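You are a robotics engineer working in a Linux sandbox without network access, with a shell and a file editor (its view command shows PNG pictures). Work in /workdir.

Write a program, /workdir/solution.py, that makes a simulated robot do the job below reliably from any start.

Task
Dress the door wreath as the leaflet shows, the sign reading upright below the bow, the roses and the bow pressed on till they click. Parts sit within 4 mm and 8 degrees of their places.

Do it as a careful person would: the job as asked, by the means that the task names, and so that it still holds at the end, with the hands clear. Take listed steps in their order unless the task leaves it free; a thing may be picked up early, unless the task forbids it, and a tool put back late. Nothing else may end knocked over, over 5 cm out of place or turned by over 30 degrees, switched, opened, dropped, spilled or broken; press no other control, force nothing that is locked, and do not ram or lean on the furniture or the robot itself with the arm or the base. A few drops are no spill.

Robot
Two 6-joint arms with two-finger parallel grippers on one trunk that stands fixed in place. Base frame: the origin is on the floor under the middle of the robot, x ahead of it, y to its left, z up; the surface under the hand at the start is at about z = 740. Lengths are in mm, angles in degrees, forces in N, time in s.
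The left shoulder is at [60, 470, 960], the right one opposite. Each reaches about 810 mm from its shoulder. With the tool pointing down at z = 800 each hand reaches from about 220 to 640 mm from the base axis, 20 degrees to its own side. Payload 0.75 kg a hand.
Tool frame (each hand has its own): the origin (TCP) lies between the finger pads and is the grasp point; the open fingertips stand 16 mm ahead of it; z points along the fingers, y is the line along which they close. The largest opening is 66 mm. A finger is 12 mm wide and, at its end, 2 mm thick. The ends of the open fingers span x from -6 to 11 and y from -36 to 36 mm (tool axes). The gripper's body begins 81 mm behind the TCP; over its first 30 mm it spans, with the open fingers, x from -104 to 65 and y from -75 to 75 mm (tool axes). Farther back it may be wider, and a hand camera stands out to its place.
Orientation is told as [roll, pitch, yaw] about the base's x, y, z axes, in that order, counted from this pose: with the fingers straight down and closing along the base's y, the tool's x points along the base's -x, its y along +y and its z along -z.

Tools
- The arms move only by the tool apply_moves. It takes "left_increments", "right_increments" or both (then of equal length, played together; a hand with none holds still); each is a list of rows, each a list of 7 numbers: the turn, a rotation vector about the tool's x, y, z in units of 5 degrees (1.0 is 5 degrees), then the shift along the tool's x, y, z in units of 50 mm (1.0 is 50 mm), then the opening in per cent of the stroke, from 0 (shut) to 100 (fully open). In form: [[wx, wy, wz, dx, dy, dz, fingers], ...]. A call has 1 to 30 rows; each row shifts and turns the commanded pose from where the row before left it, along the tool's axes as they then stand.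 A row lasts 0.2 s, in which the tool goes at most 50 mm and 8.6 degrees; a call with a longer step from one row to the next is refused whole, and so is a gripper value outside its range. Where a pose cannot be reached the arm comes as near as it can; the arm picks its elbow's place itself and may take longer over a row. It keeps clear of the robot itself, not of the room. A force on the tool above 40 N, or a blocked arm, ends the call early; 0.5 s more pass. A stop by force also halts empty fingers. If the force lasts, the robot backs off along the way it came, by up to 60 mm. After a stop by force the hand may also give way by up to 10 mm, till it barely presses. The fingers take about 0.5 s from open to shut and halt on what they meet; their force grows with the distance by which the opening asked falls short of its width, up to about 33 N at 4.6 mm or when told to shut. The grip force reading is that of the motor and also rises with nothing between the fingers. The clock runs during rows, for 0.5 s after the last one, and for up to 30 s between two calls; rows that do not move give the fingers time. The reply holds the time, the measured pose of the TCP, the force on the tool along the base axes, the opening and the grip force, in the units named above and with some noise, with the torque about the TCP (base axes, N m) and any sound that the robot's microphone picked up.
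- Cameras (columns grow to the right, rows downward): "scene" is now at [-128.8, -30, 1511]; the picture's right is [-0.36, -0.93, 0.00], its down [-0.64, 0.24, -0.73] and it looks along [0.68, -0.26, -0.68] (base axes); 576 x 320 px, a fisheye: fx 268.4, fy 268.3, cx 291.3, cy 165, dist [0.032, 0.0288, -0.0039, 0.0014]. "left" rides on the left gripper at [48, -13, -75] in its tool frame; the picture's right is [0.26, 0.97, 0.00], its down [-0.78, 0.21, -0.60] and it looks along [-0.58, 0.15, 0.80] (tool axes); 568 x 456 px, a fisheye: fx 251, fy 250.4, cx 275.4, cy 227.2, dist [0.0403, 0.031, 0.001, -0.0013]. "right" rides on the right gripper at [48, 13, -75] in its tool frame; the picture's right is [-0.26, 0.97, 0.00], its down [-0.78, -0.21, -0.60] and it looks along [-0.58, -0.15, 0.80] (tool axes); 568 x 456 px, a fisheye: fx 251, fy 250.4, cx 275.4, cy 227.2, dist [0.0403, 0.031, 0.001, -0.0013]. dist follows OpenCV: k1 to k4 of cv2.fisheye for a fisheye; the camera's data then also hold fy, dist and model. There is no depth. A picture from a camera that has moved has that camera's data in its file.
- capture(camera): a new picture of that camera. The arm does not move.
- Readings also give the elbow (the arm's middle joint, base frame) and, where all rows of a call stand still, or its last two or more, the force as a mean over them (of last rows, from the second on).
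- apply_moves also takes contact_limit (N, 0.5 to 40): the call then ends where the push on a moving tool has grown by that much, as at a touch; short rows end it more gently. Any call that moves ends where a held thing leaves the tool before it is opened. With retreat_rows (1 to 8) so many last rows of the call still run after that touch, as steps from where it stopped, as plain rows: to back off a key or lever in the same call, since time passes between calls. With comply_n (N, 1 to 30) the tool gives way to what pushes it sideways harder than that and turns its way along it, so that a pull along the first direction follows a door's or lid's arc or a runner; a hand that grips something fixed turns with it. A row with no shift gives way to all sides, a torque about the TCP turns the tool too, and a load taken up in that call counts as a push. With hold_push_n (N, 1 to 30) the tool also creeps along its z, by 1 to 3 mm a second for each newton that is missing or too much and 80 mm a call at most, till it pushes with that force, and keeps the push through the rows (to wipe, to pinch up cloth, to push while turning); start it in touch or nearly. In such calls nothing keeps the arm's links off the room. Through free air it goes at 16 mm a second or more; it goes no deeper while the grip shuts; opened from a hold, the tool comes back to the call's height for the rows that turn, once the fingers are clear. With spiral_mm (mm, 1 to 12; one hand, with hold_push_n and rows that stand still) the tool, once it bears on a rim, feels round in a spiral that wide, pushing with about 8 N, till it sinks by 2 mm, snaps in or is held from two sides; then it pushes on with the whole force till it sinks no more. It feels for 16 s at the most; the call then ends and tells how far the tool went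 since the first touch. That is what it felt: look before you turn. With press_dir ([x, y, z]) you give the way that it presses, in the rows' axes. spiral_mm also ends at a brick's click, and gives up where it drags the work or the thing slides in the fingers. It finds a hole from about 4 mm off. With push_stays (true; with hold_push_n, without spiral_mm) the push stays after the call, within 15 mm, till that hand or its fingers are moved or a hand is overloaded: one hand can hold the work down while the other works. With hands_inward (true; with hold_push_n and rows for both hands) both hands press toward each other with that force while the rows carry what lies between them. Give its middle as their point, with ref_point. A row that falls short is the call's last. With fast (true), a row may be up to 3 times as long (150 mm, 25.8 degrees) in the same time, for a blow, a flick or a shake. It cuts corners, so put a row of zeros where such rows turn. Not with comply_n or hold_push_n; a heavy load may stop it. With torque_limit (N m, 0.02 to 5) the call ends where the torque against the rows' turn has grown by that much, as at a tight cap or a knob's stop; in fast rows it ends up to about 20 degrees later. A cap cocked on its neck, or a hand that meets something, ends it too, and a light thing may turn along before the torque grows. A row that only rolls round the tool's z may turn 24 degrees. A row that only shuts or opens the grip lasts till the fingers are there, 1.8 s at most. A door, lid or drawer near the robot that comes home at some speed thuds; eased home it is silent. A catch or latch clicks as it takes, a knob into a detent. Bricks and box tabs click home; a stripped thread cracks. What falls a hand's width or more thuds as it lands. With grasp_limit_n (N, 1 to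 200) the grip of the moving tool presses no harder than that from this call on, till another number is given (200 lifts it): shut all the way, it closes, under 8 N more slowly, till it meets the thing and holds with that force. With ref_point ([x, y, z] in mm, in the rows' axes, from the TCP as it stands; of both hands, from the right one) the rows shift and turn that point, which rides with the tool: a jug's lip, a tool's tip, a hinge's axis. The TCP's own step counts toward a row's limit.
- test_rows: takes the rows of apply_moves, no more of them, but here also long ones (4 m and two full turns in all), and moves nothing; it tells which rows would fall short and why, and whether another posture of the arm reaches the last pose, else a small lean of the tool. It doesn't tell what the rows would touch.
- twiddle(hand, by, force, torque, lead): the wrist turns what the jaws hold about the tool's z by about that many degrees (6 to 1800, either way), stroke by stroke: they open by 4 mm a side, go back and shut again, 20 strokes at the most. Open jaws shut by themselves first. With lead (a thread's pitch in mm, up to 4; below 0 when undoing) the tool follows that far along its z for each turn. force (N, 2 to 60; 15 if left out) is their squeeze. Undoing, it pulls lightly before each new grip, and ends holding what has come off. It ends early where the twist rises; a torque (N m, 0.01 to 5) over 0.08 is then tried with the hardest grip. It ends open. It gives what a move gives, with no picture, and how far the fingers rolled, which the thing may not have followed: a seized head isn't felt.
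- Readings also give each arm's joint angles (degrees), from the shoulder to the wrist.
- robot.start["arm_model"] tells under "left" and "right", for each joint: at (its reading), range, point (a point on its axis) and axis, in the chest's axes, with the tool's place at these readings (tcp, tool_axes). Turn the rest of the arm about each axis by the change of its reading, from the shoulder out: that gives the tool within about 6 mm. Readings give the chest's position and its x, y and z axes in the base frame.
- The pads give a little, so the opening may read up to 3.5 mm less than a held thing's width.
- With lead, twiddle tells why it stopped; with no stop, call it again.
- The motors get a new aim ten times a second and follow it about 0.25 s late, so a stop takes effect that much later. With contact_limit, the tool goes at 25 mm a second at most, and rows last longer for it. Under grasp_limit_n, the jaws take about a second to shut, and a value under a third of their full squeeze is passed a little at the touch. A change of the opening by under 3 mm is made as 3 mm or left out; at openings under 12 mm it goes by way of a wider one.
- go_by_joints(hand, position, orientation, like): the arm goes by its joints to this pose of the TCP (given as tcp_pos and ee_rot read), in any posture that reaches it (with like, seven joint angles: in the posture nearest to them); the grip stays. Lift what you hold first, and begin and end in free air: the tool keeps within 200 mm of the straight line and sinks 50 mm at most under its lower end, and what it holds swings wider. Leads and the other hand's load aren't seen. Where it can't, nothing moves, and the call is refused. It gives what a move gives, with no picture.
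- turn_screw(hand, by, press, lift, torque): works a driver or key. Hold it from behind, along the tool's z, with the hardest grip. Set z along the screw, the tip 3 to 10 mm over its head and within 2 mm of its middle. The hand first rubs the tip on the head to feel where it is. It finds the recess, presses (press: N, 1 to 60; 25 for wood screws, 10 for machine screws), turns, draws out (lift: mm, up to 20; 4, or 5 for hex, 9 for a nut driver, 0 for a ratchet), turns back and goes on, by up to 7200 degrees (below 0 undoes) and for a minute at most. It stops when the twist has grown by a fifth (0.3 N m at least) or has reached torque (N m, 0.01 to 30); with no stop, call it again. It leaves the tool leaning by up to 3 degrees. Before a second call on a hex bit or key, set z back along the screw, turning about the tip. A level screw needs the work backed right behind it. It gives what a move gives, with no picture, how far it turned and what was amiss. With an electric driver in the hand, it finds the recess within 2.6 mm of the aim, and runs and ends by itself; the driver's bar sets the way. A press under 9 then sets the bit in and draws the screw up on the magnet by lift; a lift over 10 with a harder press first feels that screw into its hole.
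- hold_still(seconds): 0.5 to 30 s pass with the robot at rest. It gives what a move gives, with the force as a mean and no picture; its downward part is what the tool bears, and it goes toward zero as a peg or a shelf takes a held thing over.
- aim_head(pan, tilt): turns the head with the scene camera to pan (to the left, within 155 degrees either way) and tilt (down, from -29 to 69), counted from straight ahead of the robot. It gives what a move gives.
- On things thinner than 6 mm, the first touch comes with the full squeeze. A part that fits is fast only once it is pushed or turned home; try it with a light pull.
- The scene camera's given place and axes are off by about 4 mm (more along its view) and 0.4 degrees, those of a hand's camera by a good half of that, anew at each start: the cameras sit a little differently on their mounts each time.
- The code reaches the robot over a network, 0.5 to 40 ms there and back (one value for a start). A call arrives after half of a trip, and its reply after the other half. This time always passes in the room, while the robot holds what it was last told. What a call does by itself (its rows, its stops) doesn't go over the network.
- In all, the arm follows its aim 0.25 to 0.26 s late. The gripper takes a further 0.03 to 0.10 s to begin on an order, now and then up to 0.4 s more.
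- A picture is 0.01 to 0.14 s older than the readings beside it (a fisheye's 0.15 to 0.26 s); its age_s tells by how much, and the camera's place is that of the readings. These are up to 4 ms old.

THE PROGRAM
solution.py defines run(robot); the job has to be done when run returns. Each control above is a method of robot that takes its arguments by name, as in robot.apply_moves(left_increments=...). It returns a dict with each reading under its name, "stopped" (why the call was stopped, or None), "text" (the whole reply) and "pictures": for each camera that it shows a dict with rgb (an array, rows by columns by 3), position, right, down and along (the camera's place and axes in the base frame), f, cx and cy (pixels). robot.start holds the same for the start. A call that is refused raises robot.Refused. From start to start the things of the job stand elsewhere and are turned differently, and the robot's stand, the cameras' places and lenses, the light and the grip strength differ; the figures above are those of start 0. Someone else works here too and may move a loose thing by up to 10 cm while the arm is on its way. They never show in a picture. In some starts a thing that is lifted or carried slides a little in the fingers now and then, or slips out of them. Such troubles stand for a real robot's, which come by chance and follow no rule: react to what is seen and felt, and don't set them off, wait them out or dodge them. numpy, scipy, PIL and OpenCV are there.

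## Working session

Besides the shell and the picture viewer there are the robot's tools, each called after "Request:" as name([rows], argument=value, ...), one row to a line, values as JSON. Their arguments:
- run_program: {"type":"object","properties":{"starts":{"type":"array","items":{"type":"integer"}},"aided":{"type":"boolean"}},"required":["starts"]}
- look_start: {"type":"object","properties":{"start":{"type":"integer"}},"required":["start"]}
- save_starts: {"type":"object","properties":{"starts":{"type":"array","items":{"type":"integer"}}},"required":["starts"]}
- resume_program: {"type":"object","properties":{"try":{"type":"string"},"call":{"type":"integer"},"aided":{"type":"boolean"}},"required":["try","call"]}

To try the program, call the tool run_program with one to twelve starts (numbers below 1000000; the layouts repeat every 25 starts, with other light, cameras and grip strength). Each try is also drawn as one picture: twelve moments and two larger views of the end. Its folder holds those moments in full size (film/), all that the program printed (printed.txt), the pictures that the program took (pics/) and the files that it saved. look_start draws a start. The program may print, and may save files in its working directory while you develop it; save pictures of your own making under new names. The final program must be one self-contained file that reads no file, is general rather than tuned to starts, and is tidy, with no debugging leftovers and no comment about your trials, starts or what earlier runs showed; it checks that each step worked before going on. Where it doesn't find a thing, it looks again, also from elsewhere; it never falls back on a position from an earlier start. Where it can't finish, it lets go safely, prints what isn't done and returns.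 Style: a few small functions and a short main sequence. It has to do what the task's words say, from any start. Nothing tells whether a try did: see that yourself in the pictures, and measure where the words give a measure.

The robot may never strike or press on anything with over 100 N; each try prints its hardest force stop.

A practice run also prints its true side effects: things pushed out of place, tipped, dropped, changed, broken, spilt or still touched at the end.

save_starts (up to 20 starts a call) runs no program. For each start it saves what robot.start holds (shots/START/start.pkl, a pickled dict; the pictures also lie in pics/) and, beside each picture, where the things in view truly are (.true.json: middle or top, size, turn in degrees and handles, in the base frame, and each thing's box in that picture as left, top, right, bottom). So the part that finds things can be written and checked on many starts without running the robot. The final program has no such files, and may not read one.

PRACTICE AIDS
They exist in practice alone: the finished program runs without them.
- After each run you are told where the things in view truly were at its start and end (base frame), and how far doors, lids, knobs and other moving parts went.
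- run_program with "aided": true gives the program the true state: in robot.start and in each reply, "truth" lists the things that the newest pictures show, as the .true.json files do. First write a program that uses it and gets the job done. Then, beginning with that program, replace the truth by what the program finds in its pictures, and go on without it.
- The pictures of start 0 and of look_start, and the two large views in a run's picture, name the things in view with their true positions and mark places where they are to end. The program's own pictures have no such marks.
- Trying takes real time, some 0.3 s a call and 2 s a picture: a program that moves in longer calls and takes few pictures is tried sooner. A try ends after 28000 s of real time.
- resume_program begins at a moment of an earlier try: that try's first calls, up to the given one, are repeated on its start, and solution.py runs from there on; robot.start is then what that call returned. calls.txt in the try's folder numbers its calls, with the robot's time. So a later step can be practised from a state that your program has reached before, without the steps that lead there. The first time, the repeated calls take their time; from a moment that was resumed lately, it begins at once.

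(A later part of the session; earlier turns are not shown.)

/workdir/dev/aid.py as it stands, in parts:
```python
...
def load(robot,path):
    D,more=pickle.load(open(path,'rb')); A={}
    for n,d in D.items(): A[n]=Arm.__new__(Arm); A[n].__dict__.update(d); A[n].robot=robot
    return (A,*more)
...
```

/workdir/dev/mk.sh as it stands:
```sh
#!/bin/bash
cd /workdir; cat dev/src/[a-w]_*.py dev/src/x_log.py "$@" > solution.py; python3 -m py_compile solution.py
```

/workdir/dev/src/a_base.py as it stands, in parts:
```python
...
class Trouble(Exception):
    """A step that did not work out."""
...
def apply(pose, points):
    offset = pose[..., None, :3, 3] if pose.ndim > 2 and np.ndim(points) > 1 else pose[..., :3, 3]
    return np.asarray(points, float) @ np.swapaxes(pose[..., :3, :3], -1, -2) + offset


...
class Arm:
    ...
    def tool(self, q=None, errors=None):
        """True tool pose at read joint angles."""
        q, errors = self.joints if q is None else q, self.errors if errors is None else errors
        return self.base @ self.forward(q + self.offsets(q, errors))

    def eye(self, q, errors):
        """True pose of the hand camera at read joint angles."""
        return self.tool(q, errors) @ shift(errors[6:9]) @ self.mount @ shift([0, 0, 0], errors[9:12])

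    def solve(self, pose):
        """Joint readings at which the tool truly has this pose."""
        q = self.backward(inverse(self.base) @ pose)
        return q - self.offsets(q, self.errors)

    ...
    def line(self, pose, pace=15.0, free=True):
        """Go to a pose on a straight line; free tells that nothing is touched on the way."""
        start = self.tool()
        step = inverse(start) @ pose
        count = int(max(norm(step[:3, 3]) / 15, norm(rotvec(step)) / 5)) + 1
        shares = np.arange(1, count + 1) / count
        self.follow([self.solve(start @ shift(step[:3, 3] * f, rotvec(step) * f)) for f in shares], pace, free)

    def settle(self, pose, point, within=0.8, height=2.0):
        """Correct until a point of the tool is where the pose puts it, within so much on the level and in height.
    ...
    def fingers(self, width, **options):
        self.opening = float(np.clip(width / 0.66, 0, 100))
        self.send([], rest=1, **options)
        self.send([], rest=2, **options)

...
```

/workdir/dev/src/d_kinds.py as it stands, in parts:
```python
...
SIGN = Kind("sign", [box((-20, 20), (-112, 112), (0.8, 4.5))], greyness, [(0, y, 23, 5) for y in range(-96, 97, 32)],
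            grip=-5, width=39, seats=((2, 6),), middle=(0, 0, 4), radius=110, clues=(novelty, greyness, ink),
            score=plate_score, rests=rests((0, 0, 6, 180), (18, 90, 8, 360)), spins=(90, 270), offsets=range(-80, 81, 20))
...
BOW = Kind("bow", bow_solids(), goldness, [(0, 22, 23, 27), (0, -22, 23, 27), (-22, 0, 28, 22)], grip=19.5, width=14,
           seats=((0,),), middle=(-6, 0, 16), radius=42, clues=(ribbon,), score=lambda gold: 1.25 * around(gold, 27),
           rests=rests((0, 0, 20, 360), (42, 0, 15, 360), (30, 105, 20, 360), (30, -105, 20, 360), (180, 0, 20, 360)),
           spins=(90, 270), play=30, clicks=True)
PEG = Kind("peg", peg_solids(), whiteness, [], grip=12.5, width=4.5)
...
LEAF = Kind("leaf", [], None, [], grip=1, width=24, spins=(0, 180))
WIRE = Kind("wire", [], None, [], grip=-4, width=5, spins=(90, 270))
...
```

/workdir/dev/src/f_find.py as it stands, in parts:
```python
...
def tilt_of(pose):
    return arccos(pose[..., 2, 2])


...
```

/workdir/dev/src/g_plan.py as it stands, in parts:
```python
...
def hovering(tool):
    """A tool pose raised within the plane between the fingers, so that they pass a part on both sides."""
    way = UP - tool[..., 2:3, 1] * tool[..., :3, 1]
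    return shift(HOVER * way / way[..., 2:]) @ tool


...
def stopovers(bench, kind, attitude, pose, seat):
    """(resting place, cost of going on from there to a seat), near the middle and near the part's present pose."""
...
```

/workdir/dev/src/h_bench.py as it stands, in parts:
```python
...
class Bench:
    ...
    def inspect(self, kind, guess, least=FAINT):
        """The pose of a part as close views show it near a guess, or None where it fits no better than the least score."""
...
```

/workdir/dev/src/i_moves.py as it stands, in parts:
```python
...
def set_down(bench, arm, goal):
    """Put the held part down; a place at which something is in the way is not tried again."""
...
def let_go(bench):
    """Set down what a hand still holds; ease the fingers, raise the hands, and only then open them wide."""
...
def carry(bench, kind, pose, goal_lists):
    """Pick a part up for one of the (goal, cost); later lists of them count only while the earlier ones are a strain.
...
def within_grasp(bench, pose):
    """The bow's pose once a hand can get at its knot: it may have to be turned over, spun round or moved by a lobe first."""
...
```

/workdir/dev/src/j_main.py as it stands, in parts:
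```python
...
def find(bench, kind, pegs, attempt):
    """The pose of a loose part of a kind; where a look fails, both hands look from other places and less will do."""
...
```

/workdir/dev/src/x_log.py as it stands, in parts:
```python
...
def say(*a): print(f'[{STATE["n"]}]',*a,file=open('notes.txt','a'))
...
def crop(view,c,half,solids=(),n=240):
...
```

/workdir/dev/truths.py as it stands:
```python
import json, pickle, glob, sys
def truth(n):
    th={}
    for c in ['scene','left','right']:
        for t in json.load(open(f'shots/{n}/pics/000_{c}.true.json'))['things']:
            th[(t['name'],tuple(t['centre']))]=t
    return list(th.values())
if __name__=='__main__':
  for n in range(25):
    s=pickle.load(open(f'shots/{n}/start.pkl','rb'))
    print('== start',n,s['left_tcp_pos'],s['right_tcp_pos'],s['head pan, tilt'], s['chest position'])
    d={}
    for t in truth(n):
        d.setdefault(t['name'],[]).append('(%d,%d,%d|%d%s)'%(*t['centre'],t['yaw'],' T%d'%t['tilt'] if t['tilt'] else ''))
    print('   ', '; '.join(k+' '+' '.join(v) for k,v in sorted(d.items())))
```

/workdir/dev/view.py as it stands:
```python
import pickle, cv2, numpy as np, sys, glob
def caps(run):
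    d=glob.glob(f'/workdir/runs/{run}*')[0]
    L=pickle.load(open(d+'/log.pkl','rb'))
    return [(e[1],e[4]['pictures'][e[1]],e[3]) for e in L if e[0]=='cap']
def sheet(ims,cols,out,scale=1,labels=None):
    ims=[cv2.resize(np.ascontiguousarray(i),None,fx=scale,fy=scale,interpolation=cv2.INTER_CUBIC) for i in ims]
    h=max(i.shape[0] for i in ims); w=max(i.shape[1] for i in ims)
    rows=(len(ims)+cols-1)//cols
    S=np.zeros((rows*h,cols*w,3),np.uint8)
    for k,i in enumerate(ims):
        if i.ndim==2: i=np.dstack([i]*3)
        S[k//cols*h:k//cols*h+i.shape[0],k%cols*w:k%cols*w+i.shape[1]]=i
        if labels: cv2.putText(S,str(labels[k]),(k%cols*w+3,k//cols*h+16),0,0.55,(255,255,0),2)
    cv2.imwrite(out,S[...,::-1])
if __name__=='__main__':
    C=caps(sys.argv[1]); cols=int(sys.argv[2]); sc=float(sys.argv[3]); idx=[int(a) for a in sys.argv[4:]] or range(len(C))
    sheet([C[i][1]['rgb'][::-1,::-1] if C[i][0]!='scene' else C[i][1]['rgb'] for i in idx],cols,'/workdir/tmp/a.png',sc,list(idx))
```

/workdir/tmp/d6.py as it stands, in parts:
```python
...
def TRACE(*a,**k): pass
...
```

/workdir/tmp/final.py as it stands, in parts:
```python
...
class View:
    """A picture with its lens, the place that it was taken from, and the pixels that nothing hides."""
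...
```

View /workdir/tmp/a.png

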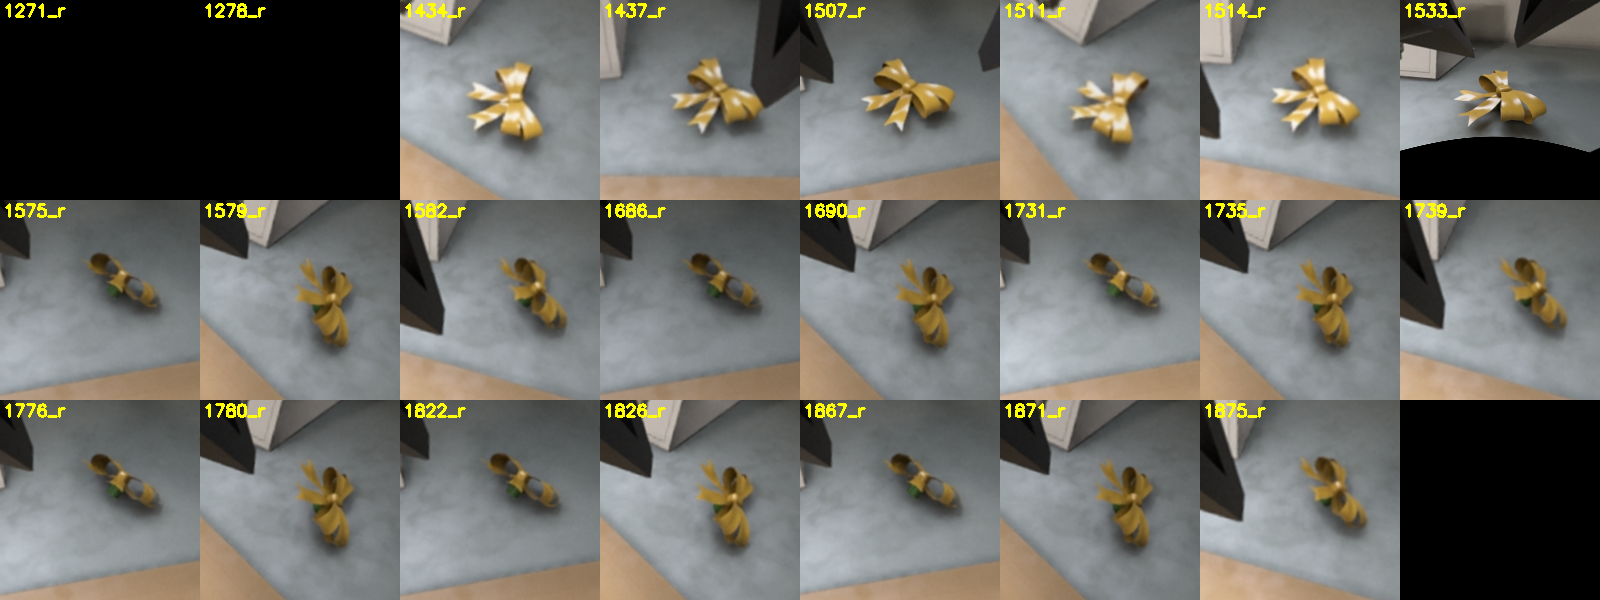

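```bash
cd /workdir; ls runs/053_start115/pics | grep png | sort -n | awk -F_ '$1>1250' | tr '\n' ' '; awk '$1>1270 && $1<1480' runs/053_start115/calls.txt | awk '{printf "%s:%s:%s ", $1,$2,substr($4,1,1)}'; cat dev/res.py; sed -n 30,80p dev/lib.py
```

```text
1254_right.png 1259_right.png 1264_right.png 1271_right.png 1278_right.png 1282_right.png 1287_right.png 1302_right.png 1305_right.png 1309_right.png 1312_right.png 1315_right.png 1318_right.png 1323_left.png 1328_left.png 1333_left.png 1339_right.png 1344_right.png 1349_right.png 1356_right.png 1365_right.png 1369_right.png 1373_right.png 1393_right.png 1396_right.png 1399_right.png 1402_right.png 1405_right.png 1408_right.png 1412_left.png 1415_left.png 1418_left.png 1421_left.png 1424_left.png 1427_left.png 1431_right.png 1434_right.png 1437_right.png 1442_right.png 1447_right.png 1452_right.png 1459_right.png 1466_right.png 1470_right.png 1473_right.png 1488_right.png 1491_right.png 1494_right.png 1497_right.png 1500_right.png 1503_right.png 1507_right.png 1511_right.png 1514_right.png 1519_right.png 1523_right.png 1527_right.png 1533_right.png 1557_right.png 1560_right.png 1563_right.png 1566_right.png 1569_right.png 1572_right.png 1575_right.png 1579_right.png 1582_right.png 1587_right.png 1591_right.png 1595_right.png 1601_left.png 1620_left.png 1625_left.png 1630_left.png 1642_left.png 1657_left.png 1660_left.png 1664_left.png 1668_right.png 1671_right.png 1674_right.png 1677_right.png 1680_right.png 1683_right.png 1686_right.png 1690_right.png 1693_right.png 1697_right.png 1700_right.png 1703_right.png 1712_right.png 1715_right.png 1718_right.png 1721_right.png 1724_right.png 1727_right.png 1731_right.png 1735_right.png 1739_right.png 1743_right.png 1746_right.png 1749_right.png 1758_right.png 1761_right.png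 1764_right.png 1767_right.png 1770_right.png 1773_right.png 1776_right.png 1780_right.png 1784_right.png 1788_right.png 1791_right.png 1794_right.png 1804_right.png 1807_right.png 1810_right.png 1813_right.png 1816_right.png 1819_right.png 1822_right.png 1826_right.png 1830_right.png 1834_right.png 1837_right.png 1840_right.png 1849_right.png 1852_right.png 1855_right.png 1858_right.png 1861_right.png 1864_right.png 1867_right.png 1871_right.png 1875_right.png 1880_right.png 1883_right.png 1886_right.png 1895_right.png 1898_right.png 1901_right.png 1904_right.png 1907_right.png 1910_right.png 1913_right.png 1917_right.png 1921_right.png 1925_right.png 1928_right.png 1931_right.png 1271:1801.3:a 1272:1802.1:a 1273:1802.1:c 1274:1803.5:a 1275:1807.5:a 1276:1808.8:a 1277:1809.6:a 1278:1809.6:c 1279:1811.0:a 1280:1813.4:a 1281:1814.5:a 1282:1815.3:a 1283:1815.3:c 1284:1819.0:a 1285:1820.0:a 1286:1821.3:a 1287:1825.3:a 1288:1827.3:a 1289:1828.0:a 1290:1828.1:c 1291:1830.2:a 1292:1831.1:a 1293:1832.0:a 1294:1833.5:a 1295:1834.5:a 1296:1836.4:a 1297:1837.2:a 1298:1837.2:c 1299:1839.3:a 1300:1843.3:a 1301:1844.0:a 1302:1844.1:c 1303:1846.9:a 1304:1847.8:a 1305:1848.6:a 1306:1848.6:c 1307:1850.2:a 1308:1851.1:a 1309:1852.1:a 1310:1853.0:a 1311:1854.0:a 1312:1854.9:a 1313:1855.9:a 1314:1857.2:a 1315:1858.2:a 1316:1859.1:a 1317:1860.1:a 1318:1860.8:a 1319:1861.8:a 1320:1863.7:a 1321:1864.7:a 1322:1865.6:a 1323:1867.2:a 1324:1871.1:a 1325:1871.9:a 1326:1871.9:c 1327:1874.3:a 1328:1875.1:a 1329:1875.1:c 1330:1877.5:a 1331:1878.2:a 1332:1878.3:c 1333:1880.7:a 1334:1881.4:a 1335:1881.4:c 1336:1883.8:a 1337:1884.6:a 1338:1884.6:c 1339:1887.0:a 1340:1887.8:a 1341:1887.8:c 1342:1894.6:a 1343:1897.0:a 1344:1897.7:a 1345:1897.7:c 1346:1900.1:a 1347:1900.9:a 1348:1900.9:c 1349:1903.3:a 1350:1904.1:a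 1351:1904.1:c 1352:1906.5:a 1353:1907.2:a 1354:1907.3:c 1355:1909.7:a 1356:1910.4:a 1357:1910.4:c 1358:1912.9:a 1359:1913.7:a 1360:1913.7:c 1361:1919.7:a 1362:1923.7:a 1363:1924.4:a 1364:1924.4:c 1365:1926.8:a 1366:1927.6:a 1367:1927.6:c 1368:1930.3:a 1369:1931.1:a 1370:1931.1:c 1371:1945.0:a 1372:1946.4:a 1373:1947.2:a 1374:1947.2:c 1375:1948.6:a 1376:1952.8:a 1377:1954.1:a 1378:1954.8:a 1379:1954.9:c 1380:1956.3:a 1381:1958.6:a 1382:1959.8:a 1383:1960.5:a 1384:1960.6:c 1385:1964.2:a 1386:1965.1:a 1387:1966.5:a 1388:1972.1:a 1389:1974.2:a 1390:1975.0:a 1391:1975.0:c 1392:1976.1:a 1393:1978.2:a 1394:1979.6:a 1395:1980.6:a 1396:1982.5:a 1397:1983.3:a 1398:1983.3:c 1399:1985.6:a 1400:1989.6:a 1401:1990.3:a 1402:1990.4:c 1403:1993.1:a 1404:1993.8:a 1405:1993.9:c 1406:1995.3:a 1407:1996.2:a 1408:1997.6:a 1409:1998.5:a 1410:1999.5:a 1411:2000.4:a 1412:2001.4:a 1413:2002.3:a 1414:2004.3:a 1415:2005.6:a 1416:2006.6:a 1417:2008.1:a 1418:2012.0:a 1419:2012.8:a 1420:2012.8:c 1421:2015.4:a 1422:2016.2:a 1423:2016.2:c 1424:2018.6:a 1425:2019.3:a 1426:2019.4:c 1427:2021.8:a 1428:2022.5:a 1429:2022.5:c 1430:2024.9:a 1431:2025.7:a 1432:2025.7:c 1433:2028.1:a 1434:2028.8:a 1435:2028.9:c 1436:2033.2:a 1437:2034.5:a 1438:2035.2:a 1439:2035.3:c 1440:2036.6:a 1441:2040.5:a 1442:2041.3:a 1443:2041.3:c 1444:2043.7:a 1445:2044.5:a 1446:2044.5:c 1447:2054.2:a 1448:2055.1:a 1449:2055.8:a 1450:2055.9:c 1451:2058.5:a 1452:2059.6:a 1453:2060.4:a 1454:2060.4:c 1455:2061.6:a 1456:2064.0:a 1457:2064.7:a 1458:2064.8:c 1459:2074.0:a 1460:2074.9:a 1461:2078.9:a 1462:2080.9:a 1463:2081.6:a 1464:2081.7:c 1465:2082.7:a 1466:2083.8:a 1467:2084.8:a 1468:2086.7:a 1469:2087.7:a 1470:2088.7:a 1471:2089.7:a 1472:2090.6:a 1473:2091.6:a 1474:2092.5:a 1475:2093.5:a 1476:2094.6:a 1477:2095.6:a 1478:2096.5:a 1479:2098.7:a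 

def resumed(robot, run, board, ring, placed):
    """A bench for a resumed try."""
    reply = robot.hold_still(seconds=0.5)
    pics = {n: robot.capture(camera=n)["pictures"][n] for n in ("right", "left")}
    robot.start = {**reply, "pictures": pics}
    bench = Bench(robot)
    TRACE("bench", bench=bench)
    for arm in bench.arms:
        arm.errors, arm.base, arm.mount = pickle.load(open(f'/workdir/runs/{run}/cal.pkl', 'rb'))[arm.name]
        arm.opening = min(100, arm.width / 0.66)
        arm.sent = arm.forward(arm.joints + DROOP)
    bench.board = shift([*board[:2], BOARD]) @ turn("z", board[2])
    bench.ring = shift([*ring[:2], DISC]) @ turn("z", ring[2])
    bench.placed = placed
    return bench


def truly(name, near=None):
    return [(t['centre'], t['yaw'], t['tilt']) for t in STATE['truth'] if name in t['name']]
ALL = [(k, p) for k in LEAFLET_ORDER for p in k.seats]
def runlog(tag): return pickle.load(open(glob.glob(f'/workdir/runs/{tag}')[0]+'/log.pkl','rb'))
def u8(x): return (np.clip(x,0,1)*255).astype(np.uint8)
KN={'red rose head':RED,'white rose head':WHITE,'leaf rosette':ROSETTE,'gold bow':BOW,'hanging loop':LOOP,'welcome sign':SIGN}
def tpose(t):
    k=KN[t['name']]; off={BOW:[12,0,0],LOOP:[-31.5,0,0],ROSETTE:[0,4.2,0]}.get(k,[0,0,0]); z=t['foot_top_z'][0]
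    if k is LOOP and z in(748,739): z+=1
    return shift([*t['centre'][:2],z])@turn('z',t['yaw']+90)@shift(off)
def data2(n,tag='021'):
    o=pickle.load(open(f'/workdir/runs/{tag}_start{n}/views.pkl','rb'))
    T={}
    for a,V in o['survey'].items():
        for p,tr in V:
            for t in tr: T[t['name'],tuple(t['centre'])]=t
    return dict(scene=mkview(*o['scene'][0]),truth=list(T.values()),survey={a:[mkview(*p) for p,_ in V] for a,V in o['survey'].items()},close=[(t,V) for t,V in o['close']],cal=o['cal'],start=o['start'])
def tboard(n):
    b=[t for t in truth0(n%25) if 'board' in t['name']][0]; return shift(b['centre'])@turn('z',b['yaw']+90)
import json, os
class Replay:
    """Views of a finished run by call number (as in notes.txt)."""
    def __init__(s,run,start):
        s.d=glob.glob(f'/workdir/runs/{run:03d}_start{start}')[0]; s.L=pickle.load(open(s.d+'/log.pkl','rb'))
        F=sorted((f for f in glob.glob(s.d+'/pics/*.png') if '/000_' not in f),key=lambda f:int(os.path.basename(f).split('_')[0]))
        s.files=dict(zip(s.caps(1,99999),F))
        s.arms={a:Arm(Rb(shot(0)),a) for a in('left','right')}
        if os.path.exists(s.d+'/cal.pkl'):
            for a,(e,b,m) in pickle.load(open(s.d+'/cal.pkl','rb')).items(): s.arms[a].errors,s.arms[a].base,s.arms[a].mount=e,b,m
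        else:
            for h in pickle.load(open(s.d+'/hand.pkl','rb')): s.arms[h['hand'][0][0][5][0]].errors=h['errors']
            for a,arm in s.arms.items():
                n=[n for n in s.caps(1,200) if s.L[n-1][1]['camera']==a][0]; arm.read(s.L[n-2][2]); arm.mount=inverse(arm.forward(arm.joints))@camera_pose(s.pic(n,a))
    def pic(s,n,a):
        f=s.files[n][:-4]; p=json.load(open(f+'.json')); p['rgb']=cv2.imread(f+'.png')[...,::-1]; return p
    def caps(s,a,b): return [n for n in range(a,min(b,len(s.L))+1) if s.L[n-1][0]=='capture']
    def view(s,n):
        a=s.L[n-1][1]['camera']
        if a=='scene': return View(s.pic(n,a))
        s.arms[a].read(s.L[n-2][2]); return View(s.pic(n,a),s.arms[a])
    def truth(s,n): return s.L[n-1][2].get('truth',[])
    def last(s,n,count=3): return [s.view(c) for c in s.caps(max(1,n-80),n)[-count:]]
```

```bash
cd /workdir; python3 - <<'EOF'
import sys,cv2,json
sys.path.insert(0,'dev')
from view import sheet
d='runs/053_start115/pics/'
N=[1514,1519,1523,1527,1533,1557,1575,1601]
ims=[]
import glob
for n in N:
    f=glob.glob(d+f'{n}_*.png')[0]; ims.append(cv2.imread(f)[::-1,::-1,::-1]); j=json.load(open(f[:-3]+'json')); print(n,j['position'],j['along'])
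sheet(ims,4,'tmp/a.png',.8,N)
EOF
awk '$1>=1455 && $1<1500' runs/053_start115/calls.txt | awk '{printf "%s:%s:%s ", $1,$2,substr($4,1,1)}'; echo; for r in runs/0{3,4,5}*_start{15,40,65,90}; do [ -f $r/notes.txt ] && { echo $r; grep -E "within grasp|spin|plan bow|grab bow|last look bow|TROUBLE" $r/notes.txt | cut -c1-190; }; done 2>/dev/null | tail -50
```

```text
1514 [574.9, -257.2, 982.0] [0.7145, 0.0517, -0.6977]
1519 [417.4, 21.9, 946.5] [0.8712, 0.134, -0.4722]
1523 [498.3, -68.3, 918.6] [0.4647, 0.7197, -0.516]
1527 [409.2, -63.3, 1048.9] [0.6263, 0.3599, -0.6915]
1533 [661.8, -248.5, 820.0] [0.9669, 0.2509, -0.0452]
1557 [265.0, -341.7, 1044.4] [0.66, 0.1669, -0.7326]
1575 [597.2, -193.5, 947.7] [0.8261, -0.2826, -0.4876]
1601 [470.2, 104.9, 935.1] [0.5918, -0.6108, -0.5261]
1455:2061.6:a 1456:2064.0:a 1457:2064.7:a 1458:2064.8:c 1459:2074.0:a 1460:2074.9:a 1461:2078.9:a 1462:2080.9:a 1463:2081.6:a 1464:2081.7:c 1465:2082.7:a 1466:2083.8:a 1467:2084.8:a 1468:2086.7:a 1469:2087.7:a 1470:2088.7:a 1471:2089.7:a 1472:2090.6:a 1473:2091.6:a 1474:2092.5:a 1475:2093.5:a 1476:2094.6:a 1477:2095.6:a 1478:2096.5:a 1479:2098.7:a 1480:2101.0:a 1481:2102.2:a 1482:2103.1:a 1483:2105.5:a 1484:2106.2:a 1485:2107.2:a 1486:2111.3:a 1487:2112.1:a 1488:2112.1:c 1489:2114.5:a 1490:2115.2:a 1491:2115.3:c 1492:2117.7:a 1493:2118.4:a 1494:2118.4:c 1495:2120.9:a 1496:2121.7:a 1497:2121.7:c 1498:2124.1:a 1499:2124.8:a 
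runs/049_start40
[1190] TROUBLE the right arm stopped short: out of reach
[1399] TROUBLE the white rose would not go onto its peg
[1522] within grasp [ 8.8  inf  inf  inf  inf  inf 11.4  inf  inf  inf  inf]
[1533] plan bow 1 right 14.6
[1533] plan bow 73 right 14.6
[1533] plan bow 145 right 14.6
[1539] last look bow 0.34 [-0.9 -0.7 -0.5] parterr [0.7 8.  4.3] T 0 yaw 2 #222
[1547] grab bow 13.4 [0.3 0.3 0.3] [19.5 65.8 48.8 -7.4 14.2 -2.8]
[1577] within grasp [0.5 inf inf 3.3 3.3 3.3 3.4 3.8 3.6 3.4 3.3]
[1589] plan bow 1 right 5.7
[1595] last look bow 0.42 [-0.3 -1.5  0.8] parterr [1.2 4.5 2. ] T 0 yaw 1 #232
[1600] grab bow 12.8 [-0.9  0.   0.8] [  25.9   45.2   85.8   48.    66.5 -121.4]
```

View /workdir/tmp/a.png

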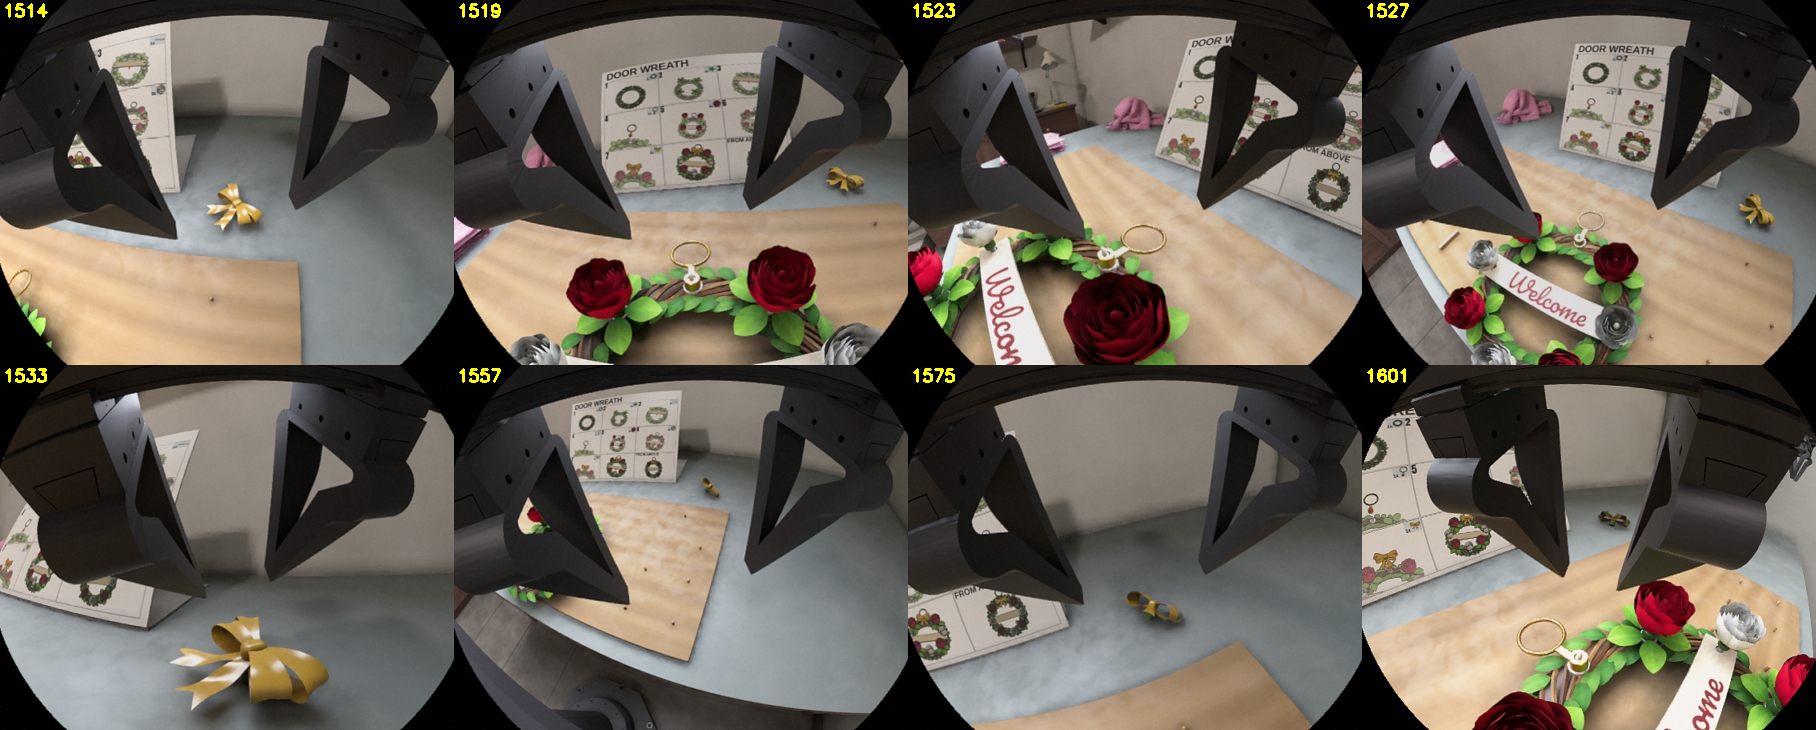

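```bash
cd /workdir; cat > dev/bowonly.py <<'EOF'


# ---- practice: only fetch the bow
def peek(arm, label, point):
    v=View(STATE['spy'].capture(camera=arm.name)["pictures"][arm.name], arm)
    os.makedirs('draw',exist_ok=True); STATE['img']+=1
    im=crop(v,point,70,(),300); cv2.putText(im,f'{STATE["img"]} {label}',(2,12),0,.45,(255,255,0),1); cv2.imwrite(f'draw/{STATE["img"]}.jpg',im[...,::-1])
    say('PEEK',label,[(t['centre'],t['yaw'],t['tilt']) for t in STATE['truth'] if 'bow' in t['name']],'tips',apply(arm.tool(),(5,0,16)),f'#{STATE["img"]}')
def grab(arm, kind, tool):
    tips = (5, 0, 16); p=apply(tool,tips)
    say('AIM',kind.name,kind.width,p,'lean',round(180-float(tilt_of(tool))),arm.solve(tool))
    arm.settle(hovering(tool), tips, 1.5, 4); peek(arm,'hover',p)
    arm.line(tool, 10, free=False); peek(arm,'down',p)
    try: arm.settle(tool, tips, 1.4, 3 if kind.width > 40 else 1.5)
    finally: peek(arm,'settled',p)
    arm.fingers(kind.width * (kind is WIRE), grasp_limit_n=20 if kind in (SIGN, PEG, LEAF) else 40); peek(arm,'shut',p)
    TRACE("grab", kind.name, arm.width, apply(arm.tool(), tips) - apply(tool, tips), arm.joints)
    if abs(arm.width - kind.width) > 3 + kind.width / 10:
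        raise Trouble(f"the fingers did not close on the {kind.name} as they should")
def dress(bench, amiss):
    kind,pegs=BOW,(0,)
    for attempt in range(3):
        try:
            pose=within_grasp(bench,find(bench,kind,pegs,attempt))
            if pose is None: raise Trouble('lost')
            seat=bench.seat(kind,pegs)
            arm,index,goal,like=carry(bench,kind,pose,(stopovers(bench,kind,a,pose,seat) for a in (np.eye(4),pose)))
            set_down(bench,arm,goal@like); pose=bench.inspect(kind,goal@like)
            print('BOW moved at attempt',attempt); return
        except Trouble as trouble:
            TRACE("TROUBLE",trouble); let_go(bench)
EOF
dev/mk.sh dev/bowonly.py
```

```text
(no output)
```

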